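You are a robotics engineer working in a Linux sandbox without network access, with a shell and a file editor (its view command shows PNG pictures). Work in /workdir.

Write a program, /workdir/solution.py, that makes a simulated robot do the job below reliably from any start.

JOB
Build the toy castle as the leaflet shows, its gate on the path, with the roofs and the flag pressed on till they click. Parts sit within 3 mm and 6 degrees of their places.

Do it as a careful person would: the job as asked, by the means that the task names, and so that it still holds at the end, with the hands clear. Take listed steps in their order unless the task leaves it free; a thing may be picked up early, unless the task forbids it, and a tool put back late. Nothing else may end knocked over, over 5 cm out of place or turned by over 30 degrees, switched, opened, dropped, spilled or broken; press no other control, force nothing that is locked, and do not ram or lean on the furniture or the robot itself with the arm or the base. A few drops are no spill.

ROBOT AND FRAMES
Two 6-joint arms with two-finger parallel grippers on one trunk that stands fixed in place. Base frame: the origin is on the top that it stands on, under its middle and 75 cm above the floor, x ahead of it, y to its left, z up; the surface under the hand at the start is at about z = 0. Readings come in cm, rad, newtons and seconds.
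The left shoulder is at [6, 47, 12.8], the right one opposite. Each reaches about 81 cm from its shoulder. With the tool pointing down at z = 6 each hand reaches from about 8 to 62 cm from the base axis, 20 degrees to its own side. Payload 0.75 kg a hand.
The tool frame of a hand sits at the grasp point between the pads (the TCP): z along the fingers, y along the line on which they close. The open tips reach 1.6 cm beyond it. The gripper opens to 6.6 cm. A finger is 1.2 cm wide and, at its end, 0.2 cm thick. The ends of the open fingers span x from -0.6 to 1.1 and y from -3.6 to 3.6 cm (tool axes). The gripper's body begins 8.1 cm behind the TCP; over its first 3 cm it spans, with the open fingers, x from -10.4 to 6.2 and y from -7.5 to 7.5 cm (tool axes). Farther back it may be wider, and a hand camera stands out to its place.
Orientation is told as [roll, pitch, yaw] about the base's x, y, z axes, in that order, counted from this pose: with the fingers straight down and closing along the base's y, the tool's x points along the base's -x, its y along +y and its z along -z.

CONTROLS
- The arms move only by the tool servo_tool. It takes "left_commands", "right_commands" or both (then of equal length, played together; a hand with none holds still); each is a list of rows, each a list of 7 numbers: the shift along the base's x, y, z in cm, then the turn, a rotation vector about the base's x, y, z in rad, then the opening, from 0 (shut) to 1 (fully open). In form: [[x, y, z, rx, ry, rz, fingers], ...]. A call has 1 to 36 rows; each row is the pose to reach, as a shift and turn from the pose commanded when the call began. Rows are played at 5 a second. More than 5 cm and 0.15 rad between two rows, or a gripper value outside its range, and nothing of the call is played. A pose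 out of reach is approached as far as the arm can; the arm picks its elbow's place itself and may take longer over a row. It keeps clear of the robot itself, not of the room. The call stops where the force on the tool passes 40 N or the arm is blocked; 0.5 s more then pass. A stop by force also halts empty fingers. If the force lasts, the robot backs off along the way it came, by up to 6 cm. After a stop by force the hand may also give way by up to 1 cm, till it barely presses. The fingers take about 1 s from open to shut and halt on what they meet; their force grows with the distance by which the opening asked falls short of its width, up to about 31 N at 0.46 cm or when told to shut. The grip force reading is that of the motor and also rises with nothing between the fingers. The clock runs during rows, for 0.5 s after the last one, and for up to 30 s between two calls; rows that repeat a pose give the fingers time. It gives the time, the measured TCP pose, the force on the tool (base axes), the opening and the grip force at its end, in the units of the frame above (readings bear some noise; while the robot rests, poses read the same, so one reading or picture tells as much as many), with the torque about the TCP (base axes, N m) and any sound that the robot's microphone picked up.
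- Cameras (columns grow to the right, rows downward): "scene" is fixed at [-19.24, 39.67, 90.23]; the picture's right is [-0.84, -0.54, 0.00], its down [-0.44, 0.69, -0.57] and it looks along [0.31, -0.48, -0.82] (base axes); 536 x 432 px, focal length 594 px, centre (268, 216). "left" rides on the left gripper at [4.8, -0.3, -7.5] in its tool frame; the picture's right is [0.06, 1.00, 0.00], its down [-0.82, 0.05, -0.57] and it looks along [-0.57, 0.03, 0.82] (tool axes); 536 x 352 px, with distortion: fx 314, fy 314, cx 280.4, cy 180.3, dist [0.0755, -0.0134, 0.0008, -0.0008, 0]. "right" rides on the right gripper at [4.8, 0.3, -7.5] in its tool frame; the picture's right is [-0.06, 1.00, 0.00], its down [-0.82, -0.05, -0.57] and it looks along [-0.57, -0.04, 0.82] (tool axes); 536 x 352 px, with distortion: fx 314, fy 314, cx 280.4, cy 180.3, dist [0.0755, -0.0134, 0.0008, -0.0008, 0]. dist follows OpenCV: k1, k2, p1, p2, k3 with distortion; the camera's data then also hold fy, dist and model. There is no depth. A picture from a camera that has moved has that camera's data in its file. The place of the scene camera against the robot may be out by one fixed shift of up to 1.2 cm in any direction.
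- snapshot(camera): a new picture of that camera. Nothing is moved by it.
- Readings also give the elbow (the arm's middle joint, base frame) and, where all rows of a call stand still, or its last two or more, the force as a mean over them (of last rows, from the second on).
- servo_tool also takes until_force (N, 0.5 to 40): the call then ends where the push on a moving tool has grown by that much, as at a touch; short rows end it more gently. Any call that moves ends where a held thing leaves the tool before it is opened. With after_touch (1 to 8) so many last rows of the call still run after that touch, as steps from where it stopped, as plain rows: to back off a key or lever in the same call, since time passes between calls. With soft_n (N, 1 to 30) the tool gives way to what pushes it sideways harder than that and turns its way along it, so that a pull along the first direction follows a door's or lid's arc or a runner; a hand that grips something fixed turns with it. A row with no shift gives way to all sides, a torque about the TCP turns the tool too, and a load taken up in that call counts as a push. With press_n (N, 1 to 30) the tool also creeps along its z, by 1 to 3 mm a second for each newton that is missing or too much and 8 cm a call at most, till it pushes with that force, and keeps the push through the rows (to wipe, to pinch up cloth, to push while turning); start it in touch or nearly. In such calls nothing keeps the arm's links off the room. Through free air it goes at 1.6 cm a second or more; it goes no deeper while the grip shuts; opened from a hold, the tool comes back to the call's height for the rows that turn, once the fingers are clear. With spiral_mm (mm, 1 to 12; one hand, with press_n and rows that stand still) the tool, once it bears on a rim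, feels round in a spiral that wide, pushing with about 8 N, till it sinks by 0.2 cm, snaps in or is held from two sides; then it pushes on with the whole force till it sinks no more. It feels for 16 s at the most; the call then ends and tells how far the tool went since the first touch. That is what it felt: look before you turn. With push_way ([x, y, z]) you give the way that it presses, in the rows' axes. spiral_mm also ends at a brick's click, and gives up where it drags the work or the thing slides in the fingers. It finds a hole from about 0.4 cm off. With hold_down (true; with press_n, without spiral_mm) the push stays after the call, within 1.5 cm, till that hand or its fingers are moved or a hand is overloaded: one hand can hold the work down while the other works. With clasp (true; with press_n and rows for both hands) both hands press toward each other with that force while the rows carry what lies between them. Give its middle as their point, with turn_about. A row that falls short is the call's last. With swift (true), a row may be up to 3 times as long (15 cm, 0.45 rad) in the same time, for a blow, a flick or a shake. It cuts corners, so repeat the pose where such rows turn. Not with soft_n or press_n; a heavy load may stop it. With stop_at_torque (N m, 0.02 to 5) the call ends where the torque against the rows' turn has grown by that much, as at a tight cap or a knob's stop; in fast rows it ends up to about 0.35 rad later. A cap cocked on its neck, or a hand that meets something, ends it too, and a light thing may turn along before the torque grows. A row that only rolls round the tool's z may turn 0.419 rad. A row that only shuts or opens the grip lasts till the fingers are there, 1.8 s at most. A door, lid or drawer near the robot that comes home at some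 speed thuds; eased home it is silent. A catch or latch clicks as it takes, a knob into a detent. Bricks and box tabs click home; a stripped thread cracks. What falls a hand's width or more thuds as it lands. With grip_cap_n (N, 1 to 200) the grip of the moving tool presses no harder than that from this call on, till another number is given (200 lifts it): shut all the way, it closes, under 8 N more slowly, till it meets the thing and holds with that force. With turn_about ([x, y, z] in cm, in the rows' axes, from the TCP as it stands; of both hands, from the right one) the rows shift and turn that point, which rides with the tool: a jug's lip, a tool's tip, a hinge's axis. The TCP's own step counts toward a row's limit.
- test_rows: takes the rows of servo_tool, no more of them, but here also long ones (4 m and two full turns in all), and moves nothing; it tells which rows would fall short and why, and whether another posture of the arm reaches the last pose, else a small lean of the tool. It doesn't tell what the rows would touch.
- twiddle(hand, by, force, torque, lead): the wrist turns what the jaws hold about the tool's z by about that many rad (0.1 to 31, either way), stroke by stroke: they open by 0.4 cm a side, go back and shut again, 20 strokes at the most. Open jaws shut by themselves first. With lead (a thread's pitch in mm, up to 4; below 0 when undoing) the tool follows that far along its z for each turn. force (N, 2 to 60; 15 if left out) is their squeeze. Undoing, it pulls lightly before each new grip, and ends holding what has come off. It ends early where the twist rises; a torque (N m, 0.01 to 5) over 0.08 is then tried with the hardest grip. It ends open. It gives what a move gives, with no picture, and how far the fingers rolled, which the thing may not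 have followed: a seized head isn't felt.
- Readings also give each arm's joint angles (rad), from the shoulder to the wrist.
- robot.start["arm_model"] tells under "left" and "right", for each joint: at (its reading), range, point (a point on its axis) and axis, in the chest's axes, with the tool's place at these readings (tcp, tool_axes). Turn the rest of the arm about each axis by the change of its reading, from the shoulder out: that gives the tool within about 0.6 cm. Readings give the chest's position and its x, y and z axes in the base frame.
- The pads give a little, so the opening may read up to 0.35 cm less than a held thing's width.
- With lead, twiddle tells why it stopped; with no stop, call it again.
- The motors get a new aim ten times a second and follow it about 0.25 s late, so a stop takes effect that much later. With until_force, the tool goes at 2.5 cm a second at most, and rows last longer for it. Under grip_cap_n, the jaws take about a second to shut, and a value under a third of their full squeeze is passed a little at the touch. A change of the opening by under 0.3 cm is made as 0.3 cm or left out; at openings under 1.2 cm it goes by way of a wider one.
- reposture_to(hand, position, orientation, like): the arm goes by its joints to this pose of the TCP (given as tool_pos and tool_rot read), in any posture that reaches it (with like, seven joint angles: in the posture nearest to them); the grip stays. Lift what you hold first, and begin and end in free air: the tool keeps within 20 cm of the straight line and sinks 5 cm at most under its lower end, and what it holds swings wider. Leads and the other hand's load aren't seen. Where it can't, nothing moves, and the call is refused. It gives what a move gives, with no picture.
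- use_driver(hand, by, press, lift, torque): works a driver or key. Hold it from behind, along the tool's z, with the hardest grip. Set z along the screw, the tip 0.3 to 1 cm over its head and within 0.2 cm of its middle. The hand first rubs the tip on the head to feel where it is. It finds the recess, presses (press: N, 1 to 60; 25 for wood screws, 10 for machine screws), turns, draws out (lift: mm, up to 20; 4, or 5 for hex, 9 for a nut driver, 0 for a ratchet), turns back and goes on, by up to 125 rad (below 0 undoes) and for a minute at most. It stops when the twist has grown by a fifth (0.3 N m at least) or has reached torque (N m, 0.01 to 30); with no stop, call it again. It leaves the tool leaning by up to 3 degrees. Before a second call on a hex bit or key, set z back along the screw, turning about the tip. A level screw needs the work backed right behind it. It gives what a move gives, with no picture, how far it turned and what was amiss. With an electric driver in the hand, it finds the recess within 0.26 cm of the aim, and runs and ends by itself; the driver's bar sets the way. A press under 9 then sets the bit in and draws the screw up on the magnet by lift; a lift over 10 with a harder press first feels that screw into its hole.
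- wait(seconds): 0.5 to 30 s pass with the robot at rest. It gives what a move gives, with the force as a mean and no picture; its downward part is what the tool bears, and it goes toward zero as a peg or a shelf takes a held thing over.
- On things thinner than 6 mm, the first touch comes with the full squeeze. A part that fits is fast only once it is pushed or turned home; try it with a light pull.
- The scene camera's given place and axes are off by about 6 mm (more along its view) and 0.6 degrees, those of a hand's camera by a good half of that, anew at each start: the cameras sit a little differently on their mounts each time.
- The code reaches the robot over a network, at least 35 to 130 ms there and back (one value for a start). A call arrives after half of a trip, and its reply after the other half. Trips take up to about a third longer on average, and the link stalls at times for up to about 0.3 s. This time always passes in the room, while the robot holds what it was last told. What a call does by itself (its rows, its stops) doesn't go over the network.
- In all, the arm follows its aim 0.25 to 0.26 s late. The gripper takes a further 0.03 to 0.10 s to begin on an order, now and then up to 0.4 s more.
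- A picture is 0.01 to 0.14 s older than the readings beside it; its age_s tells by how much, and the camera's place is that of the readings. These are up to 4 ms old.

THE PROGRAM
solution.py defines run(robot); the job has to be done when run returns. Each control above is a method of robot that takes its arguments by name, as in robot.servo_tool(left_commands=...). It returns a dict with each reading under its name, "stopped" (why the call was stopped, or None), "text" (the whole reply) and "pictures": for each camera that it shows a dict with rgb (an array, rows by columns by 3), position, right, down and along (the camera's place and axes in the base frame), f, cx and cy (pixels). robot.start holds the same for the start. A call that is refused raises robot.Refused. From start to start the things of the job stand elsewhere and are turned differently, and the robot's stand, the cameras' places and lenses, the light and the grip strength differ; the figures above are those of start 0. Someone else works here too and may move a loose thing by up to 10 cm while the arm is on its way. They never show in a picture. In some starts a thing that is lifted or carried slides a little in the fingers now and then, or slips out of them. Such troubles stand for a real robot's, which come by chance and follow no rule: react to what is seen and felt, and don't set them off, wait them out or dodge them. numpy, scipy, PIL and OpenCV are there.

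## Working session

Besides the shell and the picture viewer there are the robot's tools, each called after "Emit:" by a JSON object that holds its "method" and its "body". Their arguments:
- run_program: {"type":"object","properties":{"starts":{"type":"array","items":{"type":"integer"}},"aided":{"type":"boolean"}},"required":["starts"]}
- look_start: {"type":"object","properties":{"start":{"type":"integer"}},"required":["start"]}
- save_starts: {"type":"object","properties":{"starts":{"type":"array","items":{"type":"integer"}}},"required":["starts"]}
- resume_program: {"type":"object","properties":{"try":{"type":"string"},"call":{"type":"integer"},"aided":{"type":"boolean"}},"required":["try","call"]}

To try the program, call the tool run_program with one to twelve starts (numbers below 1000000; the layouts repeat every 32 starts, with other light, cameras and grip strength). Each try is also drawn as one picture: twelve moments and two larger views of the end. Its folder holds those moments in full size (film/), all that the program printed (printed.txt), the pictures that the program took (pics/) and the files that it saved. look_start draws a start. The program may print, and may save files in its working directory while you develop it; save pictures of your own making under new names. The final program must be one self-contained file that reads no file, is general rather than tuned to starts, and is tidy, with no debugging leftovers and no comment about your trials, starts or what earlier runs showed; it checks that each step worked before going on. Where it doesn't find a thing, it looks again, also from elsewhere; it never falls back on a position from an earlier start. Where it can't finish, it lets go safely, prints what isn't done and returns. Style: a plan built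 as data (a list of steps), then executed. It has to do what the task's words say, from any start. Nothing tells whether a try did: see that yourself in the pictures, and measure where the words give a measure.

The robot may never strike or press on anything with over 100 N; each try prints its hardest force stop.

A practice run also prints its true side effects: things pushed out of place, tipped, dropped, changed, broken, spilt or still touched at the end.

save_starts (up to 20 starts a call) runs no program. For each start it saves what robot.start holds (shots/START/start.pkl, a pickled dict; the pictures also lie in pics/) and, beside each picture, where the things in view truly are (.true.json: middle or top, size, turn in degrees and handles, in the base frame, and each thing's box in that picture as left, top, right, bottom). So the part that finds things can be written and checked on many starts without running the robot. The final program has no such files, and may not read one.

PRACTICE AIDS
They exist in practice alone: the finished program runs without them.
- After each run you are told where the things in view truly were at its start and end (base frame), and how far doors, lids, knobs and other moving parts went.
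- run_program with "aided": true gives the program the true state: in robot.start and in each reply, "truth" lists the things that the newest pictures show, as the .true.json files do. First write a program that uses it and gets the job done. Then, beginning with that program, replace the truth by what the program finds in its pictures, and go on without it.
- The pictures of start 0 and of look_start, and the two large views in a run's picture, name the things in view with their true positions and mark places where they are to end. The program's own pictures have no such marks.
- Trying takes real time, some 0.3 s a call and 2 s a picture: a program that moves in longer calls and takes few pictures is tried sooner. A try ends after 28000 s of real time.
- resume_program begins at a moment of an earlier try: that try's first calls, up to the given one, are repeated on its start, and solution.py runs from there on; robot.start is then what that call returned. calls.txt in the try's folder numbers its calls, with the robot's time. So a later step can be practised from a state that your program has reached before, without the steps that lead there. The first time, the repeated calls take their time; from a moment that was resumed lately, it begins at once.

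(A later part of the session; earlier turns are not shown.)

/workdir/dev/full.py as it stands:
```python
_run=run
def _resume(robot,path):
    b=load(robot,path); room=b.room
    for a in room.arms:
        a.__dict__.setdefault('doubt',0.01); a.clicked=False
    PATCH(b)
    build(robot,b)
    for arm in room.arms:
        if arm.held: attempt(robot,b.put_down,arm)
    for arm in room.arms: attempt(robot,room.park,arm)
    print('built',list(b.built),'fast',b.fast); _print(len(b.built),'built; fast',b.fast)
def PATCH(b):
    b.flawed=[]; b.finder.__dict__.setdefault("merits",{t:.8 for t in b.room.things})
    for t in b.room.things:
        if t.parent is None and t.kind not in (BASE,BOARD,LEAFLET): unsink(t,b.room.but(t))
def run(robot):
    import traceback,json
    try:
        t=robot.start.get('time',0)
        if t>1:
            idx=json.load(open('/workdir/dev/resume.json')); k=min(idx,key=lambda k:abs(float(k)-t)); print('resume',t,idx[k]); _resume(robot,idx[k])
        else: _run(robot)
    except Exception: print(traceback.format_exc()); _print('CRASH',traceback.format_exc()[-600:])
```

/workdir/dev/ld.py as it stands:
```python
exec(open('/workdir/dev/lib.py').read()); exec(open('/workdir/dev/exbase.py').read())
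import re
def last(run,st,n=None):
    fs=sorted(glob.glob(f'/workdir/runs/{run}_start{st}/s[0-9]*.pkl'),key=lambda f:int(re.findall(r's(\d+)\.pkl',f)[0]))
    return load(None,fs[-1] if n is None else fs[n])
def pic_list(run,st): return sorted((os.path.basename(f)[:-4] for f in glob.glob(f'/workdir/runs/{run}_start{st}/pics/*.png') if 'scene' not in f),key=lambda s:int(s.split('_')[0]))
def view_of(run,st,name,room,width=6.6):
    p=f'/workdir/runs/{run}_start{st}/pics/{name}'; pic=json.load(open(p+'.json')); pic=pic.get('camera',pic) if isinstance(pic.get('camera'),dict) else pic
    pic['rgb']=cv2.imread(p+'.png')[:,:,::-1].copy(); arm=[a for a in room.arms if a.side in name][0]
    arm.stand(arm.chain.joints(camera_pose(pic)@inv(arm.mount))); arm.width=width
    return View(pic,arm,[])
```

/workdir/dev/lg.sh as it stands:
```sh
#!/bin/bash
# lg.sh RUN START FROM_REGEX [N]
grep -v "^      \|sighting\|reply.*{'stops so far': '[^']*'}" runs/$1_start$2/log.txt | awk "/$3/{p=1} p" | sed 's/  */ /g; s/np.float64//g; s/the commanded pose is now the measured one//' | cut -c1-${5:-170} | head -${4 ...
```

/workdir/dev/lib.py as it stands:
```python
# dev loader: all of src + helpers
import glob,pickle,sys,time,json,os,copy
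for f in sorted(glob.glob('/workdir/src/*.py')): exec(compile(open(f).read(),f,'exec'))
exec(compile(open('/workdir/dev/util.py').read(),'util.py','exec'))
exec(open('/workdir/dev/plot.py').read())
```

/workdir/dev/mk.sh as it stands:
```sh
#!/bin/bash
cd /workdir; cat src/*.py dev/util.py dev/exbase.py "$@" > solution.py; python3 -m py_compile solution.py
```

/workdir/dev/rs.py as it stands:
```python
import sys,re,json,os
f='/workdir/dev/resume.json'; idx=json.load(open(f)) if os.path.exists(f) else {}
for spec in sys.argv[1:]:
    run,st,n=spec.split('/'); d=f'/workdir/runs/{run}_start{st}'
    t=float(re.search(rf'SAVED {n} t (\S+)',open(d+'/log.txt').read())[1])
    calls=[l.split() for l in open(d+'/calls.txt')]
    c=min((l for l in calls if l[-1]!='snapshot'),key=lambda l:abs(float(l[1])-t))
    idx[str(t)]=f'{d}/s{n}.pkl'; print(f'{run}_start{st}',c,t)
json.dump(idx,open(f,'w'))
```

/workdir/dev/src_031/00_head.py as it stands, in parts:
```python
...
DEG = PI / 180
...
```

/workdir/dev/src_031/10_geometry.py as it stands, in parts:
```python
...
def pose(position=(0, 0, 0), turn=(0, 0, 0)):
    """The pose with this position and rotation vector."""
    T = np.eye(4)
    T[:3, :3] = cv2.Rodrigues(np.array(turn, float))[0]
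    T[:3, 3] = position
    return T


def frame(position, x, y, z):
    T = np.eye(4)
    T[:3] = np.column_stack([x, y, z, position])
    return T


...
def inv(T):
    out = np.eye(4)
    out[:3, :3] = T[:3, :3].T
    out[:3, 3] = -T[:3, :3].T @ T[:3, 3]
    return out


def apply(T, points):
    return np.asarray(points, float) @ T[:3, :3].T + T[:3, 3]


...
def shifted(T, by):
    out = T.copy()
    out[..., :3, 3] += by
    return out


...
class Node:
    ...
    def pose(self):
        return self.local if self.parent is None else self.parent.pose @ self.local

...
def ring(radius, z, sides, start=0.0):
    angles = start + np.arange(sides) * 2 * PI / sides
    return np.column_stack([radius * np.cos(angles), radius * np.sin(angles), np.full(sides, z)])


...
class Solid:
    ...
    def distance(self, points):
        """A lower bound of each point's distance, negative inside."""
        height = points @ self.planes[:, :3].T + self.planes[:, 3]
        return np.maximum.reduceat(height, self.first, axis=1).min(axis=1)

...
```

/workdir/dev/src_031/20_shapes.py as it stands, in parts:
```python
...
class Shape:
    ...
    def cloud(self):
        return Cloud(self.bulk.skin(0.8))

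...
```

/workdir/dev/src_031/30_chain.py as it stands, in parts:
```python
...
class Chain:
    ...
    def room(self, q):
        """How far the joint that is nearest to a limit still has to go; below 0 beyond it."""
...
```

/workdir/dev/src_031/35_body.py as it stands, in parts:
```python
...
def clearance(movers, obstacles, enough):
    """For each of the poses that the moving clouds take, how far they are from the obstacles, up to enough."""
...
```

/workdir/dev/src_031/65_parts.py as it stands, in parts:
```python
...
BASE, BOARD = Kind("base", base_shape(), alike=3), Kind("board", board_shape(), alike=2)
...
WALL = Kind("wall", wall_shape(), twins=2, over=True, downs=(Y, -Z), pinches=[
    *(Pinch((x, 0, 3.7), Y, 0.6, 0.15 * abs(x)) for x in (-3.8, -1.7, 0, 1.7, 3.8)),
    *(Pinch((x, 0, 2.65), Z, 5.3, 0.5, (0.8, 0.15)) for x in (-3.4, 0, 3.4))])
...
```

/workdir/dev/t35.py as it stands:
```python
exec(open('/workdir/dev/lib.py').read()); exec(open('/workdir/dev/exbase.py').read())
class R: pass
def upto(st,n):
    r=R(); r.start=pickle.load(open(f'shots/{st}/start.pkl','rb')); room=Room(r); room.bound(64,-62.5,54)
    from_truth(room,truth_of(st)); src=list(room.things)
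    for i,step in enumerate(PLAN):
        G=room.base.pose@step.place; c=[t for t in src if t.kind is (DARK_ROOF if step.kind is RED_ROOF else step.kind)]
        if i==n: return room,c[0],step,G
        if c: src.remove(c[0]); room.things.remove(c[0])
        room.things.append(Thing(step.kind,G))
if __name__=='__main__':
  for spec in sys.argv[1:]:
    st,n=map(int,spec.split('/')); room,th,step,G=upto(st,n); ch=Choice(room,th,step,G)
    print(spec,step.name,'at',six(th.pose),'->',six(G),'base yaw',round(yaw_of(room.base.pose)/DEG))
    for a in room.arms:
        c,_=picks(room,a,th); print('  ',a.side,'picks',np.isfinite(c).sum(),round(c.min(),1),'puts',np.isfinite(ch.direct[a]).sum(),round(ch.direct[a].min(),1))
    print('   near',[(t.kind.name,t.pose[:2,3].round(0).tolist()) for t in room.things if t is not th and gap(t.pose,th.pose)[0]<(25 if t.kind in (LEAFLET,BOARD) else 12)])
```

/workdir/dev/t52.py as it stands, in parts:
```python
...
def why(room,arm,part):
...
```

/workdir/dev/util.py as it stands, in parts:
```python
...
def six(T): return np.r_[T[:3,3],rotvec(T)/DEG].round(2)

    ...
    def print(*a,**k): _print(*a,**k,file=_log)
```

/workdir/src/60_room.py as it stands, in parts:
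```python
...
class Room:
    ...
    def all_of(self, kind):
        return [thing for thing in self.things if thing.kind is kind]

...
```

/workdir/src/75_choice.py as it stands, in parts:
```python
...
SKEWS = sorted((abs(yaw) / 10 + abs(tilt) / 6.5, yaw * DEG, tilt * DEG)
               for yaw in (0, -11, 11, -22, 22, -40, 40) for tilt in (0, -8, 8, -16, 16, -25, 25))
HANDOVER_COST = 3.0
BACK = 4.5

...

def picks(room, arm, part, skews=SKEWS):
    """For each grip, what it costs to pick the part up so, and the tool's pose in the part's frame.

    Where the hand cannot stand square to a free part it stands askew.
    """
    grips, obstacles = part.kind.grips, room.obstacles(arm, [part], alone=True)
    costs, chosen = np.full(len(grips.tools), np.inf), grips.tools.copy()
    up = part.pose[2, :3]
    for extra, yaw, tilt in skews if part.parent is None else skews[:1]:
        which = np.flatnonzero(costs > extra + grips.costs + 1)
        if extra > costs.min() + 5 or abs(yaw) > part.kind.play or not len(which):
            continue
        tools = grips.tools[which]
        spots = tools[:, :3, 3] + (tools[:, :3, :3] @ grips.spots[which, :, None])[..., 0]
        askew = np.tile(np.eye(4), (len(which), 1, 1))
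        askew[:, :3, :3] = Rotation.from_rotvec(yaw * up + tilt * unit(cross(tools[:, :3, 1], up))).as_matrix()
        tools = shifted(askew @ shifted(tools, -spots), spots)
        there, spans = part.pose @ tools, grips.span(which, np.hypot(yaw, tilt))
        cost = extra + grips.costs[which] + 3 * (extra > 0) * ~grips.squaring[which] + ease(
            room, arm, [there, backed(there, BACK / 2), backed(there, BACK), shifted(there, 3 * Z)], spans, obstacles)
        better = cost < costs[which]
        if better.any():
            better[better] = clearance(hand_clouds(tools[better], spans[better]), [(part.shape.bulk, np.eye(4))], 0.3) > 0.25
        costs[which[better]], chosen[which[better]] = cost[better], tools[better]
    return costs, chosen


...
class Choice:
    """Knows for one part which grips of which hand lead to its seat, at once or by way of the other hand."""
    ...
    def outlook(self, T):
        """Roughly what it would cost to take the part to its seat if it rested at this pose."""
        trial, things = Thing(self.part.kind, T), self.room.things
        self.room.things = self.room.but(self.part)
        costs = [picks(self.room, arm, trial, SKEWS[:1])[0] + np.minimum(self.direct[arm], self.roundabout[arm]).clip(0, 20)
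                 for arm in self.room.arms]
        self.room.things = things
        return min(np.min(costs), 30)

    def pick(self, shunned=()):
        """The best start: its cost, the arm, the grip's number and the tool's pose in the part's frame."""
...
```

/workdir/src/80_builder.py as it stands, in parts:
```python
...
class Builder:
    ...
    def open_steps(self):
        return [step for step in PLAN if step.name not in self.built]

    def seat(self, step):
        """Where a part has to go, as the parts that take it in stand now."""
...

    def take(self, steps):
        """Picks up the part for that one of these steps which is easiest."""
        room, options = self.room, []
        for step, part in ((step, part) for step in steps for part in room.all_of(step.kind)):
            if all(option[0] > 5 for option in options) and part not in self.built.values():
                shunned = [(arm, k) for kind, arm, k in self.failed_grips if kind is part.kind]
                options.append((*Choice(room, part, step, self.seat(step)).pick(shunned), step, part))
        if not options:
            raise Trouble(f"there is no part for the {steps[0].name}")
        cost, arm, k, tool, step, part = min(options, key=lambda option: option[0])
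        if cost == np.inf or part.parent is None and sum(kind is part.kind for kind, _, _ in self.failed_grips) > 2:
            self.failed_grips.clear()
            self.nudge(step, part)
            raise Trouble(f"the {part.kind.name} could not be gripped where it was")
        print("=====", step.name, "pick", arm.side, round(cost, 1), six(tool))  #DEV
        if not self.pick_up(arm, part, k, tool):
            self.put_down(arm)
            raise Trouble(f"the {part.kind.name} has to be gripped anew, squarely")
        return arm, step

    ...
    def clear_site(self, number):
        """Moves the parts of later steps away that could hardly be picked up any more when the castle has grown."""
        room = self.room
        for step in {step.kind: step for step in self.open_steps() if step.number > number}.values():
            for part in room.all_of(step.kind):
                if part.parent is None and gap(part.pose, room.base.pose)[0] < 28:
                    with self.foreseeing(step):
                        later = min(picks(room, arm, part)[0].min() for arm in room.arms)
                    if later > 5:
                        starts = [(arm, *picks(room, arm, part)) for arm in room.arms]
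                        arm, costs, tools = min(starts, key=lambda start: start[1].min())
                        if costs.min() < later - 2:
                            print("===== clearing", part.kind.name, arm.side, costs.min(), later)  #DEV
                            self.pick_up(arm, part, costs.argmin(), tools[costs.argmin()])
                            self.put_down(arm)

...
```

```bash
cd /workdir && cat src/10_geometry.py
```

```text
# ---------------------------------------------------------------- poses

def unit(v):
    v = np.asarray(v, float)
    return v / (np.linalg.norm(v, axis=-1, keepdims=True) + 1e-12)


def cross(a, b):
    a, b = np.asarray(a, float), np.asarray(b, float)
    return a[..., [1, 2, 0]] * b[..., [2, 0, 1]] - a[..., [2, 0, 1]] * b[..., [1, 2, 0]]


def wrap(angle, period=2 * PI):
    return (angle + period / 2) % period - period / 2


def pose(position=(0, 0, 0), turn=(0, 0, 0)):
    """The pose with this position and rotation vector."""
    T = np.eye(4)
    T[:3, :3] = cv2.Rodrigues(np.array(turn, float))[0]
    T[:3, 3] = position
    return T


def frame(position, x, y, z):
    T = np.eye(4)
    T[:3] = np.column_stack([x, y, z, position])
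    return T


def squared(T):
    """The pose with its axes made exactly square."""
    u, _, v = np.linalg.svd(T[:3, :3])
    return frame(T[:3, 3], *(u @ v).T)


def placed(x=0.0, y=0.0, z=0.0, yaw=0.0):
    return pose((x, y, z), (0, 0, yaw))


def inv(T):
    out = np.eye(4)
    out[:3, :3] = T[:3, :3].T
    out[:3, 3] = -T[:3, :3].T @ T[:3, 3]
    return out


def apply(T, points):
    return np.asarray(points, float) @ T[:3, :3].T + T[:3, 3]


def rotvec(R):
    sine = np.array([R[2, 1] - R[1, 2], R[0, 2] - R[2, 0], R[1, 0] - R[0, 1]]) / 2
    cosine = (R[0, 0] + R[1, 1] + R[2, 2] - 1) / 2
    if cosine < -0.9:
        return Rotation.from_matrix(R[:3, :3]).as_rotvec()
    length = np.sqrt(sine @ sine) + 1e-15
    return sine * np.arctan2(length, cosine) / length


def twist(T):
    """Position and rotation vector of a pose, as six numbers."""
    return np.concatenate([T[:3, 3], rotvec(T)])


def untwist(six):
    return pose(six[:3], six[3:])


def shifted(T, by):
    out = T.copy()
    out[..., :3, 3] += by
    return out


def toward(A, B, spacing, angle):
    """The poses along the straight way from A to B, no farther apart than told."""
    turn, shift = rotvec(inv(A) @ B), B[:3, 3] - A[:3, 3]
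    count = 1 + int(max(np.linalg.norm(shift) / spacing, np.linalg.norm(turn) / angle))
    return [shifted(A @ pose(turn=turn * k / count), shift * k / count) for k in range(1, count + 1)]


def gap(A, B):
    """Distance and angle between two poses."""
    six = twist(inv(A) @ B)
    return np.linalg.norm(six[:3]), np.linalg.norm(six[3:])


def yaw_of(T):
    return np.arctan2(T[1, 0], T[0, 0])


def skew(v):
    return np.array([[0, -v[2], v[1]], [v[2], 0, -v[0]], [-v[1], v[0], 0]])


def adjoint(T):
    """Carries a small motion, told in the frame T, over to the frame in which T is told."""
    out = np.zeros((6, 6))
    out[:3, :3] = out[3:, 3:] = T[:3, :3]
    out[:3, 3:] = skew(T[:3, 3]) @ T[:3, :3]
    return out


class Node:
    """A frame that rides on another one, or stands in the room."""

    def __init__(self, local, parent=None):
        self.local, self.parent = local, parent

    @property
    def pose(self):
        return self.local if self.parent is None else self.parent.pose @ self.local

    def put(self, T, parent=None):
        self.local, self.parent = T if parent is None else inv(parent.pose) @ T, parent

    def lineage(self):
        return [self] + ([] if self.parent is None else self.parent.lineage())


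# ---------------------------------------------------------------- solids

def box(x0, x1, y0, y1, z0, z1):
    return np.array(list(itertools.product((x0, x1), (y0, y1), (z0, z1))), float)


def prism(outline, z0, z1):
    return np.array([(x, y, z) for x, y in outline for z in (z0, z1)], float)


def plate(outline, y0, y1):
    return np.array([(x, y, z) for x, z in outline for y in (y0, y1)], float)


def ring(radius, z, sides, start=0.0):
    angles = start + np.arange(sides) * 2 * PI / sides
    return np.column_stack([radius * np.cos(angles), radius * np.sin(angles), np.full(sides, z)])


def hexagon(half_width, z, start=0.0):
    return ring(half_width / np.cos(PI / 6), z, 6, start)


def planes_of(corners):
    """The faces of the convex hull, as rows (a, b, c, d) with ax + by + cz + d < 0 inside."""
    faces = []
    for face in ConvexHull(corners).equations:
        if not any(np.abs(face - other).max() < 1e-5 for other in faces):
            faces.append(face)
    return np.array(faces)


def clipped(corners, normal, limit):
    """The part of a convex solid with normal . p <= limit."""
    height = corners @ np.asarray(normal, float) - limit
    kept = [p for p, h in zip(corners, height) if h <= 1e-9]
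    for i, j in itertools.combinations(range(len(corners)), 2):
        if height[i] * height[j] < -1e-12:
            kept.append(corners[i] + (corners[j] - corners[i]) * height[i] / (height[i] - height[j]))
    kept = np.unique(np.round(kept, 9), axis=0)
    return kept[ConvexHull(kept).vertices]


class Solid:
    """A union of convex pieces, each given by its corners."""

    def __init__(self, pieces):
        self.pieces = [np.asarray(piece, float) for piece in pieces]
        self.faces = [planes_of(piece) for piece in self.pieces]
        self.planes = np.vstack(self.faces)
        self.first = np.cumsum([0] + [len(f) for f in self.faces[:-1]])
        self.corners = np.vstack(self.pieces)
        self.low, self.high = self.corners.min(0), self.corners.max(0)
        self.middle = (self.low + self.high) / 2
        self.radius = np.linalg.norm(self.corners - self.middle, axis=1).max()

    def distance(self, points):
        """A lower bound of each point's distance, negative inside."""
        height = points @ self.planes[:, :3].T + self.planes[:, 3]
        return np.maximum.reduceat(height, self.first, axis=1).min(axis=1)

    def hides(self, eye, points, grown=-0.015):
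        """Tells for each point whether the solid, grown by so much, lies between it and the eye."""
        hidden = np.zeros(len(points), bool)
        rays = points - eye
        along = np.clip(rays @ (self.middle - eye) / (rays ** 2).sum(1), 0, 1)
        near = np.linalg.norm(eye + along[:, None] * rays - self.middle, axis=1) < self.radius + 0.3
        if near.any():
            slope = rays[near] @ self.planes[:, :3].T
            slope[np.abs(slope) < 1e-9] = 1e-9
            t = (grown - self.planes[:, :3] @ eye - self.planes[:, 3]) / slope
            enter = np.maximum.reduceat(np.where(slope < 0, t, 0.0), self.first, axis=1)
            leave = np.minimum.reduceat(np.where(slope > 0, t, 1.0), self.first, axis=1)
            hidden[near] = (np.maximum(enter, 0) < np.minimum(leave, 1)).any(axis=1)
        return hidden

    def creases(self, spacing):
        """Points along the outer edges: rows of position, direction and the two faces' normals."""
        rows = []
        for piece, faces in zip(self.pieces, self.faces):
            on = np.abs(piece @ faces[:, :3].T + faces[:, 3]) < 1e-5
            for i, j in itertools.combinations(range(len(faces)), 2):
                ends = piece[on[:, i] & on[:, j]]
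                if len(ends) >= 2:
                    way = unit(cross(faces[i, :3], faces[j, :3]))
                    a, b = ends[np.argmin(ends @ way)], ends[np.argmax(ends @ way)]
                    rows += [np.r_[p, way, faces[i, :3], faces[j, :3]] for p in along_line(a, b, spacing)]
        rows = np.array(rows)
        point, way, one, other = np.split(rows, 4, axis=1)
        beside = [0.01 * one - 0.01 * cross(one, way), 0.01 * other + 0.01 * cross(other, way),
                  0.01 * (one + other)]
        beside += [0.01 * one + 0.01 * cross(one, way), 0.01 * other - 0.01 * cross(other, way)]
        free = np.all([self.distance(point + step) > 0 for step in beside], axis=0)
        return rows[free]

    def skin(self, spacing):
        """Points spread over the surface, for telling collisions."""
        points = [self.corners]
        for piece in self.pieces:
            for a, b, c in piece[ConvexHull(piece).simplices]:
                n = int(np.ceil(max(np.linalg.norm(a - b), np.linalg.norm(b - c), np.linalg.norm(c - a)) / spacing))
                i, j = np.triu_indices(n + 1)
                points.append(a + np.outer(i, b - a) / n + np.outer(n - j, c - a) / n)
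        points = np.vstack(points)
        points = points[self.distance(points) > -0.01]
        return points[np.sort(np.unique(np.round(points / (0.7 * spacing)), axis=0, return_index=True)[1])]


class Cloud:
    """Points on a moving solid that are to stay so much farther from things than is asked."""

    def __init__(self, points, extra=0.0):
        self.points, self.extra = points, extra
        self.middle = (points.min(0) + points.max(0)) / 2
        self.radius = np.linalg.norm(points - self.middle, axis=1).max()


def along_line(a, b, spacing):
    length = np.linalg.norm(b - a)
    if length < 0.21:
        return np.zeros((0, 3))
    n = max(1, int(round(length / spacing)))
    return a + np.outer((np.arange(n) + 0.5) / n, b - a)
```

```bash
cd /workdir && python3 - <<'EOF'
import re
p='src/75_choice.py'; s=open(p).read()
s=s.replace('''HANDOVER_COST = 3.0
''','''SLOT_SKEWS = [(abs(yaw) / 2, yaw * DEG, 0.0) for yaw in (0, -4, 4, -8, 8, -12, 12)]
HANDOVER_COST = 3.0
''')
s=s.replace('''def picks(room, arm, part, skews=SKEWS):
    """For each grip, what it costs to pick the part up so, and the tool's pose in the part's frame.

    Where the hand cannot stand square to a free part it stands askew.
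    """''','''def picks(room, arm, part, squarely=False):
    """For each grip, what it costs to pick the part up so, and the tool's pose in the part's frame.

    Where the hand cannot stand square to a free part it stands askew; to a part in the board, only a little.
    """''')
s=s.replace('''    up = part.pose[2, :3]
    for extra, yaw, tilt in skews if part.parent is None else skews[:1]:
''','''    up, skews = part.pose[2, :3], SKEWS if part.parent is None else SLOT_SKEWS
    for extra, yaw, tilt in skews[:1] if squarely or part.parent is room.base else skews:
''')
s=s.replace("picks(self.room, arm, trial, SKEWS[:1])[0]","picks(self.room, arm, trial, True)[0]")
open(p,'w').write(s)
p='src/80_builder.py'; s=open(p).read()
s=s.replace('''        room, options = self.room, []
        for step, part in ((step, part) for step in steps for part in room.all_of(step.kind)):
            if all(option[0] > 5 for option in options) and part not in self.built.values():
''','''        room, options = self.room, []
        pairs = [(step, part) for step in steps for part in room.all_of(step.kind) if part not in self.built.values()]
        for step, part in [pair for pair in pairs if self.in_the_way(pair[1])] or pairs:
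            if all(option[0] > 5 for option in options):
''')
s=s.replace('''        """Picks up the part for that one of these steps which is easiest."""''','''        """Picks up the part for that one of these steps which is easiest, or else the one that is in the way."""''')
s=s.replace('''    def take(self, steps):''','''    def in_the_way(self, part):
        """Tells whether a part that has not been built in reaches over the base."""
        points = apply(inv(self.room.base.pose) @ part.pose, part.shape.cloud.points)
        return BASE.shape.bulk.distance(points * (1, 1, 0)).min() < 0 if False else (
            BASE.shape.bulk.distance(points * (1, 1, 0) + 0.6 * Z).min() < -0.3)

    def take(self, steps):''')
s=s.replace('''        return BASE.shape.bulk.distance(points * (1, 1, 0)).min() < 0 if False else (
            BASE.shape.bulk.distance(points * (1, 1, 0) + 0.6 * Z).min() < -0.3)
''','''        return BASE.shape.bulk.distance(points * (1, 1, 0) + 0.6 * Z).min() < -0.3
''')
s=s.replace('''                    if later > 5:
                        starts''','''                    later += 99 * self.in_the_way(part)
                    if later > 5:
                        starts''')
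s=s.replace('''"""Moves the parts of later steps away that could hardly be picked up any more when the castle has grown."""''','''"""Moves those parts of later steps away that are in the way, or could hardly be taken when the castle has grown."""''')
open(p,'w').write(s)
EOF
grep -n "SKEWS" src/*.py dev/t17.py dev/t35.py | cut -c1-150
cat > dev/t70.py <<'EOF'
exec(open('/workdir/dev/ld.py').read())
for run,st,n in (('037',188,9),('037',198,5)):
  b=last(run,st,n); room=b.room
  step=b.open_steps()[0]
  for part in [p for p in room.all_of(WALL) if p not in b.built.values()]:
    print(st,step.name,six(part.pose),b.in_the_way(part))
    r=Choice(room,part,step,b.seat(step)).pick(); print('   ',r[0],r[1] and r[1].side,r[3] is not None and six(part.pose@r[3]))
EOF
python3 dev/t70.py 2>&1 | cut -c1-200
```

```text
src/75_choice.py:5:SKEWS = sorted((abs(yaw) / 10 + abs(tilt) / 6.5, yaw * DEG, tilt * DEG)
src/75_choice.py:7:SLOT_SKEWS = [(abs(yaw) / 2, yaw * DEG, 0.0) for yaw in (0, -4, 4, -8, 8, -12, 12)]
src/75_choice.py:35:    up, skews = part.pose[2, :3], SKEWS if part.parent is None else SLOT_SKEWS
188 left wall [ 11.49 -21.29   0.99   0.44  -1.12 -95.49] False
    35.00995620299447 right [  11.27  -23.4     5.41 -116.97 -122.5   -16.1 ]
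198 left wall [ 31.65 -29.05   0.92  -0.05   0.34 -90.93] False
    4.313133104819597e-05 right [  31.68  -28.82    5.42  126.21 -128.28   -0.48]
198 left wall [ 27.91 -13.92   1.64 -67.11 -71.59  71.51] True
    17.306286734291398 right [  24.94  -17.43    3.01 -154.48   66.31  -15.05]
```

```bash
cd /workdir && dev/mk.sh dev/full.py && python3 dev/rs.py 037/188/7 037/198/5
```

```text
037_start188 ['473', '668.4', 's', 'servo_tool'] 668.4
037_start198 ['346', '486.2', 's', 'servo_tool'] 486.2
```

Emit:
{"method": "resume_program", "body": {"try": "037_start188", "call": 473}}

```text
start 188: the program ran to its end; ended at 1354 s after 593 calls; force stops 0; side effects: none; picture: runs/038_start188/film.png
truly, at the start (base frame, cm): castle base middle [21.8, 4.4, 0.7], turned 0.0 degrees; short tower middle [22.4, 33.0, 3.9], turned 86.0 degrees; short tower middle [-0.2, 26.5, 3.9], turned 61.0 degrees; tall tower middle [28.9, 25.2, 5.2], turned 82.0 degrees; castle wall middle [11.6, -21.5, 3.6], turned -95.0 degrees; castle wall middle [16.5, -21.9, 3.6], turned -95.0 degrees; gate wall middle [30.7, -18.4, 2.9], turned 98.0 degrees; portcullis middle [19.4, -32.7, 4.6], turned -95.0 degrees; tower roof middle [17.1, 23.5, 2.5], turned -57.0 degrees; tower roof middle [41.4, 35.5, 2.5], turned -12.0 degrees; tower roof middle [21.0, 53.6, 2.5], turned 23.0 degrees; toy flag middle [24.9, -29.9, 0.8], turned 41.0 degrees; leaflet middle [47.9, -3.8, 13.3], turned -90.0 degrees; slotted board middle [16.2, -25.8, 1.2], turned -95.0 degrees
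truly, at the end (base frame, cm): castle base middle [22.1, 4.2, 0.7], turned 1.0 degrees; short tower middle [15.8, -1.6, 4.4], turned 32.0 degrees; short tower middle [28.8, -1.2, 4.4], turned 153.0 degrees; tall tower middle [22.0, 9.9, 5.7], turned -89.0 degrees; castle wall middle [18.9, 4.2, 4.0], turned -118.0 degrees; gate wall middle [22.3, -1.5, 4.2], turned -179.0 degrees; portcullis middle [22.2, -1.5, 5.0], turned 1.0 degrees; tower roof middle [15.8, -1.6, 10.2], turned -28.0 degrees; tower roof middle [28.8, -1.2, 10.2], turned 93.0 degrees; tower roof middle [22.0, 9.9, 12.8], turned -89.0 degrees; toy flag middle [22.0, 8.7, 17.2], turned -89.0 degrees; slotted board middle [17.1, -25.6, 1.2], turned -89.0 degrees
12 built; fast ['left roof', 'right roof', 'red roof', 'flag']
```

Emit:
{"method": "resume_program", "body": {"try": "037_start198", "call": 346}}

```text
start 198: the program ran to its end; ended at 686 s after 127 calls; force stops 0; side effects: none; picture: runs/039_start198/film.png
truly, at the start (base frame, cm): castle base middle [27.3, -10.2, 0.7], turned -4.0 degrees; short tower middle [26.5, 6.0, 3.9], turned -135.0 degrees; short tower middle [48.5, 25.4, 3.9], turned 106.0 degrees; tall tower middle [33.5, 23.4, 5.2], turned 32.0 degrees; castle wall middle [26.8, -29.1, 3.6], turned -91.0 degrees; castle wall middle [31.8, -29.2, 3.6], turned -91.0 degrees; gate wall middle [11.9, -28.4, 2.9], turned 31.0 degrees; portcullis middle [35.5, -39.7, 4.6], turned -91.0 degrees; tower roof middle [39.1, 33.7, 2.5], turned -18.0 degrees; tower roof middle [21.8, 16.9, 2.5], turned -168.0 degrees; tower roof middle [10.1, 19.3, 2.5], turned -14.0 degrees; toy flag middle [23.6, -51.6, 0.4], turned 98.0 degrees; slotted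 board middle [31.8, -33.1, 1.2], turned -91.0 degrees; leaflet middle [54.0, -12.3, 13.3], turned -93.0 degrees
truly, at the end (base frame, cm): castle base middle [27.9, -8.8, 0.7], turned -6.0 degrees; short tower middle [20.8, -13.8, 4.4], turned 24.0 degrees; short tower middle [33.7, -15.2, 4.4], turned 143.0 degrees; tall tower middle [28.5, -3.2, 5.7], turned -96.0 degrees; castle wall middle [27.4, -12.3, 1.6], turned -72.0 degrees; castle wall middle [31.7, -29.3, 3.6], turned -91.0 degrees; gate wall middle [11.9, -28.4, 2.9], turned 31.0 degrees; portcullis middle [35.4, -39.8, 4.6], turned -91.0 degrees; tower roof middle [39.1, 33.7, 2.5], turned -18.0 degrees; tower roof middle [21.8, 16.9, 2.5], turned -168.0 degrees; tower roof middle [10.1, 19.3, 2.5], turned -14.0 degrees; toy flag middle [23.6, -51.6, 0.4], turned 98.0 degrees; slotted board middle [31.6, -33.2, 1.2], turned -91.0 degrees
4 built; fast []
```

```bash
cd /workdir && dev/lg.sh 039 198 '.' 70 170; echo; dev/lg.sh 038 188 'Setback|=====|handover|put|gripped' 40 150
```

```text
resume 486.2 /workdir/runs/037_start198/s5.pkl
SAVED 0 t 486.2 cpu 1 things 14
===== left wall pick right 17.3 [ -3.34 -1.37 3.17 -38.16 117.94 88.31]
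 [0] t498 spot 0.89 0.83 [-0.05 0.03 0.01 -0.24 0.08 0.08]
 [1] t501 spot 0.86 0.83 [ 0. 0. -0.02 -0.02 0.08 0.07]
 gripped 4.12 5.3 [-0.08 -0.04 0.07 -0.06 0.53 0.24] 28.1
Setback: the grip on the wall failed
 stand base 0.86 [ 0.2 0.49 -0.01 -0.07 0.03 -0.18]
 stand board 0.91 [-0.03 0.03 -0. -0.02 -0. 0.3 ]
 note [ 27. -29.] 0.00 lead inf None None views 3
 note [ 37. -29.] 0.00 lead inf None None views 4
 note [ 23. -13.] 0.86 lead 86 wall [ 28.17 -13.73 1.6 -67.6 -70.46 71.17] views 4
SAVED 1 t 532.2 cpu 9 things 14
===== left wall pick right 18.0 [ -3.71 -1.42 2.86 -101.7 -32.95 -32.16]
 [2] t544 spot 0.83 0.82 [-0.09 0.09 -0.01 0.34 0.09 0.12]
 [3] t547 spot 0.81 0.79 [-0.03 0.04 -0.06 -0.06 0.32 0.24]
 gripped 3.43 5.3 [ 0.02 -0.15 0.03 0.65 -0.01 -0.27] 28.0
Setback: the grip on the wall failed
 stand base 0.85 [ 0.29 0.67 -0.01 -0.02 0.03 -0.65]
 stand board 0.91 [-0.01 0.04 0. 0.07 0.01 -0.17]
 note [ 27. -29.] 0.00 lead inf None None views 3
 note [ 37. -29.] 0.00 lead inf None None views 4
 note [ 22. -12.] 0.90 lead 129 wall [ 28.54 -13.08 1.57 -66.48 -72.46 72.6 ] views 4
SAVED 2 t 581.1 cpu 18 things 14
===== left wall pick right 16.5 [ -3.94 -1.36 2.83 3.19 108.19 90.61]
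 [4] t590 spot 0.93 0.88 [-0.02 -0.03 -0.13 -0.52 0.21 0.25]
 [5] t593 spot 0.91 0.88 [-0.03 0.03 0.01 -0.05 0.03 -0.09]
 gripped 0.0 5.3 [-0.39 -0.27 -0.51 0.79 -0.35 -0.2 ] 22.0
Setback: the grip on the wall failed
 stand base 0.89 [-0.02 0. -0.01 -0.06 -0.02 0.1 ]
 stand board 0.89 [ 0.04 0. 0.01 -0. 0.04 -0.04]
 note [ 27. -29.] 0.00 lead inf None None views 3
 note [ 37. -29.] 0.00 lead inf None None views 4
 note [26. -9.] 0.84 lead 64 wall [ 29.94 -11.39 1.66 -59.22 -82.31 82.78] views 4
SAVED 3 t 623.5 cpu 26 things 14
Setback: the wall could not be gripped where it was
 stand base 0.89 [ 0.03 0.03 -0.01 -0.05 0.15 -0.05]
 stand board 0.87 [-0.02 0.03 0.02 -0.04 -0.02 0.09]
SAVED 4 t 635.2 cpu 29 things 14
Setback: the wall could not be gripped where it was
 stand base 0.89 [-0.03 -0.02 0. -0.02 -0.09 0.01]
 stand board 0.89 [ 0.03 -0.06 -0.02 0.04 0.03 -0.05]
SAVED 5 t 643.9 cpu 32 things 14
Setback: the wall could not be gripped where it was
 stand base 0.91 [ 0.05 -0.03 0.04 -0.01 -0.08 -0. ]
 stand board 0.87 [ 0.03 0.03 0.01 0.05 0.04 -0.08]
SAVED 6 t 653.4 cpu 35 things 14
Setback: the wall could not be gripped where it was
 stand base 0.92 [-0.05 0.03 -0.02 0.02 0.03 0.07]
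 stand board 0.89 [-0.05 -0.04 -0. -0.04 0.04 0.01]
SAVED 7 t 661.5 cpu 38 things 14
Setback: the wall could not be gripped where it was
 stand base 0.9 [ 0.02 0.03 -0.02 -0.11 0.06 -0.03]
 stand board 0.84 [-0.04 -0.04 0.03 -0.06 -0.04 0.22]
SAVED 8 t 670.7 cpu 41 things 14
Setback: the wall could not be gripped where it was
 stand base 0.91 [ 0. -0.04 -0.03 0.08 0.08 0.02]
 stand board 0.91 [ 0.07 0.1 -0.04 -0. -0.01 -0.12]
built ['base', 'left tower', 'right tower', 'tall tower'] fast []

===== left wall pick right 35.4 [ -1.52 0.02 4.52 171.47 12.02 -46.21]
 [0] t680 spot 0.86 0.8 [-0.03 -0.02 -0.11 -1. 0.99 -0.16]
 [1] t684 spot 0.85 0.78 [-0.08 -0. -0.04 -0.08 0.37 -0.04]
 gripped 0.5 0.6 [ 0.21 0.14 -0.02 -0.14 0.54 0.13] 30.8
 put inf None
 put down [ 34.5 -38.5 0. -0. 0. -66.89]
Setback: the left wall has to be gripped anew
 stand board 0.84 [-0.42 0.35 0.11 -0.27 -0.21 5.54]
SAVED 1 t 731.7 cpu 7 things 14
===== left wall pick right 6.6 [ -4.37 0. 4.32 0. 120. 0. ]
 [2] t739 spot 0.78 0.81 [ 0.06 0.09 -0. -0.2 -0.15 -0.36]
 [3] t741 spot 0.8 0.82 [ 0.12 0.04 0.15 0.48 -0.48 -0.11]
 gripped 0.49 0.6 [-0.02 0.03 -0.09 -0.57 0.3 0.93] 30.8
 handover 4.9 [ 1.95 0. 4.5 0. 180. 0. ] [ 33.43 -3.62 20.91 -32.75 18.13 92.7 ]
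 [4] t769 spot 0.91 0.86 [ 0.2 0.15 0.04 0.69 -0.41 -0.16]
 [5] t772 spot 0.9 0.86 [ 0.03 -0.15 -0.01 -0.53 -0.09 0.29]
 gripped 0.49 0.6 [ 0.06 0. 0.01 -0.43 -0.21 0.05] 30.8
 put 1.5 0.0
 [6] t801 watch [0.88 0.85 0.84] [-0.25 0.04 0.13 0.23 0.54 -0.41]
 [9] t821 watch [0.86 0.83 0.84] [ 0.03 0.04 0.1 0.26 0.05 -0.4 ]
 [12] t837 watch [0.83 0.85 0.84] [ 0.07 0.01 -0.02 -0.25 0.04 0.41]
 sunk 0.11 False
 [15] t853 seated left wall 0.81 0.08 [ 0.01 -0.07 0.05 -0.38 0.1 -0.05]
SAVED 2 t 852.8 cpu 16 things 14
===== gate pick right 0.4 [ -0.45 0. 5.51 178.46 0. 23.49]
 [17] t863 spot 0.9 0.85 [ 0.05 0.1 0.03 0.67 0.13 -0.18]
 [18] t866 spot 0.9 0.86 [-0.01 -0.03 -0.04 -0.22 -0.15 0.05]
 gripped 1.51 1.6 [ 0.04 -0.05 -0.03 0.06 -0.1 0.1 ] 30.4
 put 0.3 0.0
 [19] t888 watch [0.9 0.86 0.87] [ 0.11 -0.01 0.05 -0.77 0.34 0.52]
 [22] t908 watch [0.82 0.87 0.86] [-0.06 0.07 -0.04 0.51 0.12 0.11]
 sunk -0.01 False
 [25] t932 seated gate 0.92 0.07 [-0.03 -0.07 0.01 0.02 0.42 -0.17]
SAVED 3 t 932.1 cpu 22 things 14
===== portcullis pick right 2.0 [ 0.5 0. 7.5 -0. -165. -0. ]
 [27] t943 spot 0.8 0.62 [ 0.15 1.1 0.04 1.25 -0.16 0.58]
 [28] t946 spot 0.83 0.79 [-0. -0.08 0.05 -0.52 -0.07 -0.42]
 gripped 0.22 0.3 [-0. 0. 0.01 -0.1 0.19 0.27] 31.0
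 put 2.0 0.0
 [29] t988 watch [0.78 0.85 0.91] [ 0.09 0.09 -0.15 -0.19 0.42 0.17]
```

View /workdir/runs/039_start198/film.png

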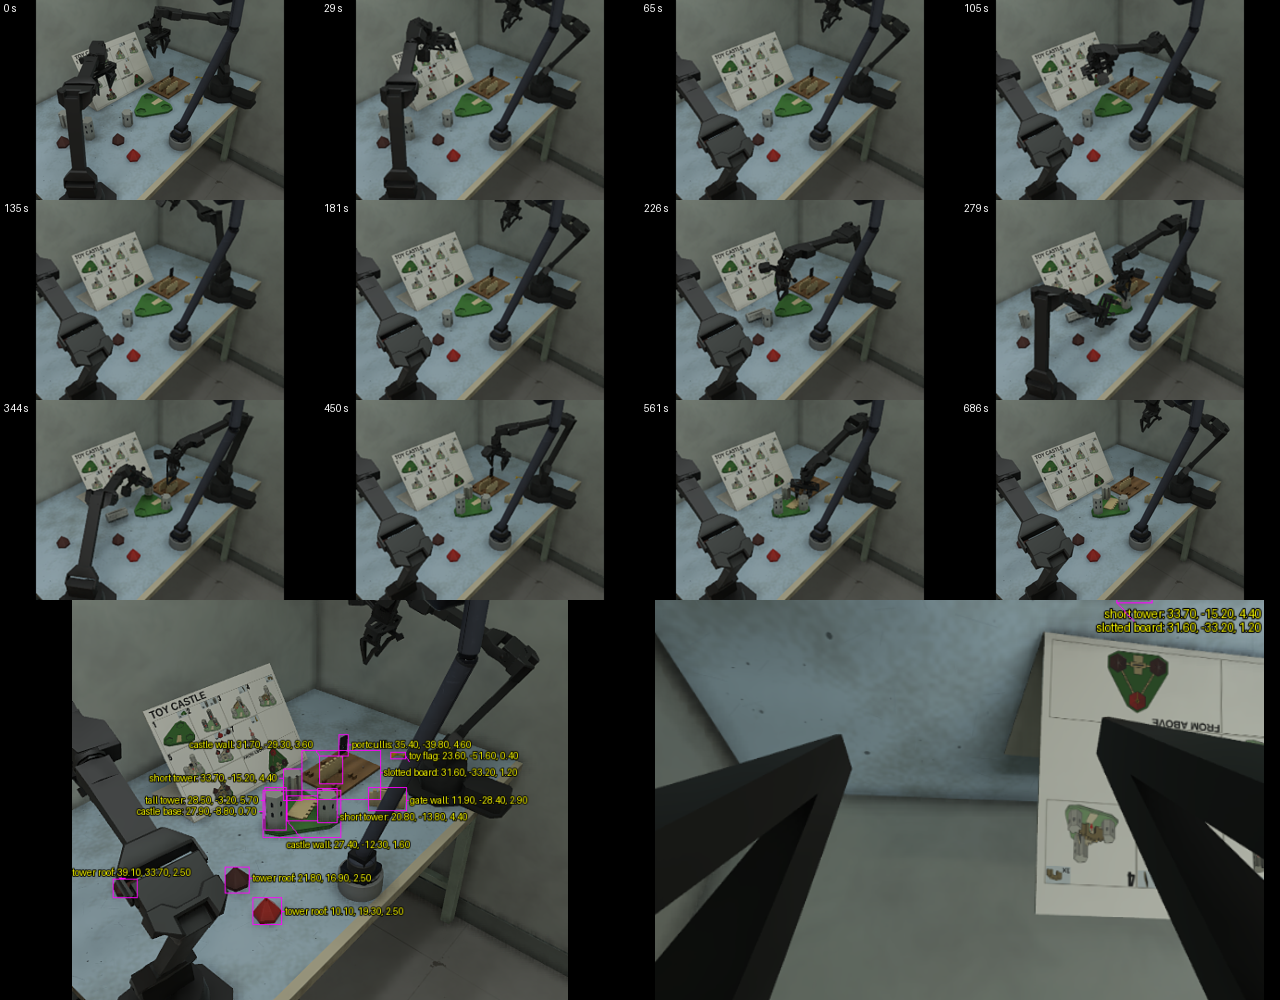

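```bash
cd /workdir && cat > dev/t71.py <<'EOF'
exec(open('/workdir/dev/ld.py').read())
src=open('/workdir/dev/t52.py').read().split('\n',1)[1].split("if __name__")[0]; exec(src)
b=last('039',198); room=b.room
step=b.open_steps()[0]
part=[p for p in room.all_of(WALL) if b.in_the_way(p)][0]
print(six(part.pose), apply(part.pose,part.shape.solid.middle), six(room.base.pose))
for a in room.arms: why(room,a,part)
obstacles=room.obstacles(room.arms[1],[part],alone=True)
for way in ring(1,0,24):
    moved = np.array([shifted(part.pose, 0.3 * Z + by * way) for by in range(10)])
    print(way.round(2), clearance([(part.shape.cloud, moved)], obstacles, 0.2).round(2))
EOF
python3 dev/t71.py 2>&1 | cut -c1-200
```

```text
[ 29.94 -11.39   1.66 -59.22 -82.31  82.78] [ 27.425 -12.223   1.674] [ 27.7  -10.58   0.02  -0.25  -0.03  -6.25]
   left -0.41 -22 -8 0.109 base -0.41 0.22 15 5.3 [3.4, 0.0, 2.6]
   left -0.41 -22 8 0.105 base -0.41 0.22 15 5.3 [3.4, 0.0, 2.6]
   left -0.45 -22 0 0.183 tall tower -0.45 0.28 52 5.3 [3.4, 0.0, 2.6]
   left -0.45 -22 0 0.203 tall tower -0.45 0.25 30 5.3 [3.4, 0.0, 2.6]
   left -0.45 -22 0 0.208 tall tower -0.45 0.25 30 5.3 [3.4, 0.0, 2.6]
   left -0.47 -22 0 0.194 tall tower -0.47 0.27 45 5.3 [3.4, 0.0, 2.6]
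   left -0.47 -22 0 0.188 tall tower -0.47 0.27 45 5.3 [3.4, 0.0, 2.6]
   left -0.48 -22 0 0.252 tall tower -0.48 0.3 60 5.3 [3.4, 0.0, 2.6]
   right -0.02 40 -16 0.314 short tower -0.02 0.3 15 5.3 [-3.4, 0.0, 2.6]
   right -0.04 40 16 0.329 short tower -0.04 0.3 15 5.3 [-3.4, 0.0, 2.6]
   right -0.34 22 0 0.321 short tower -0.34 0.25 0 5.3 [0.0, 0.0, 2.6]
   right -0.34 22 0 0.309 short tower -0.34 0.25 0 5.3 [0.0, 0.0, 2.6]
   right -0.38 40 -25 0.173 short tower -0.38 0.3 24 5.3 [-3.4, 0.0, 2.6]
   right -0.38 40 16 0.438 short tower -0.38 0.29 17 5.3 [-3.4, 0.0, 2.6]
   right -0.38 11 0 0.366 short tower -0.38 0.3 15 5.3 [3.4, 0.0, 2.6]
   right -0.4 40 -8 0.406 base -0.37 -0.18 8 5.3 [-3.4, 0.0, 2.6]
[1. 0. 0.] [-0.03 -0.75 -1.67 -1.68 -1.68 -1.69 -1.7  -1.71 -1.71 -1.37]
[0.97 0.26 0.  ] [-0.03 -0.94 -1.67 -1.68 -1.68 -1.69 -1.7  -1.71 -1.71 -1.02]
[0.87 0.5  0.  ] [-0.03 -0.84 -1.64 -1.68 -1.5  -1.32 -1.14 -0.95 -0.6   0.2 ]
[0.71 0.71 0.  ] [-0.03 -0.66 -1.28 -0.98 -0.55 -0.95 -1.38 -1.6  -1.28 -0.67]
[0.5  0.87 0.  ] [-0.03 -0.43 -0.84 -0.72 -1.34 -1.75 -1.76 -1.76 -1.77 -1.77]
[0.26 0.97 0.  ] [-0.03 -0.18 -0.33 -1.2  -1.75 -1.75 -1.75 -1.76 -1.76 -1.76]
[0. 1. 0.] [-0.03  0.08 -0.63 -1.54 -1.74 -1.74 -1.74 -1.74 -1.74 -1.74]
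[-0.26  0.97  0.  ] [-0.03  0.2  -0.39 -1.01 -1.21 -1.34 -1.3  -1.38 -1.49 -1.43]
[-0.5   0.87  0.  ] [-0.03  0.2   0.06 -0.34 -0.31 -0.2   0.04  0.19  0.2   0.2 ]
[-0.71  0.71  0.  ] [-0.03  0.2   0.2   0.2  -0.05 -0.43 -0.65 -0.49 -0.27  0.17]
[-0.87  0.5   0.  ] [-0.03  0.2   0.2  -0.25 -0.84 -1.43 -1.7  -1.69 -1.69 -1.1 ]
[-0.97  0.26  0.  ] [-0.03  0.2  -0.04 -0.79 -1.45 -1.7  -1.7  -1.69 -1.68 -1.68]
[-1.  0.  0.] [-0.03  0.2  -0.14 -1.09 -1.7  -1.7  -1.7  -1.69 -1.68 -1.67]
[-0.97 -0.26  0.  ] [-0.03  0.2  -0.34 -1.2  -1.71 -1.7  -1.69 -1.69 -1.68 -1.68]
[-0.87 -0.5   0.  ] [-0.03  0.2  -0.25 -1.16 -1.71 -1.7  -1.7  -1.69 -1.69 -1.68]
[-0.71 -0.71  0.  ] [-0.03  0.2  -0.05 -0.93 -1.63 -1.71 -1.71 -1.7  -1.69 -1.68]
[-0.5  -0.87  0.  ] [-0.03  0.2   0.07 -0.5  -1.06 -1.71 -1.71 -1.58 -0.96 -0.34]
[-0.26 -0.97  0.  ] [-0.03  0.2   0.2   0.09 -0.38 -0.54 -0.55 -0.29 -0.23 -0.26]
[-0. -1.  0.] [-0.03  0.2   0.2   0.2   0.2   0.2   0.2   0.2  -0.13 -0.29]
[ 0.26 -0.97  0.  ] [-0.03  0.04  0.17  0.11  0.2   0.2   0.2   0.2  -0.01 -0.35]
[ 0.5  -0.87  0.  ] [-0.03 -0.18 -0.29 -0.57 -0.68 -0.92 -1.11 -1.3  -1.37 -1.65]
[ 0.71 -0.71  0.  ] [-0.03 -0.43 -0.71 -1.23 -1.61 -1.68 -1.68 -1.69 -1.69 -1.7 ]
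[ 0.87 -0.5   0.  ] [-0.03 -0.64 -1.23 -1.67 -1.68 -1.69 -1.69 -1.7  -1.7  -1.71]
[ 0.97 -0.26  0.  ] [-0.03 -0.71 -1.39 -1.68 -1.68 -1.69 -1.7  -1.71 -1.71 -1.72]
```

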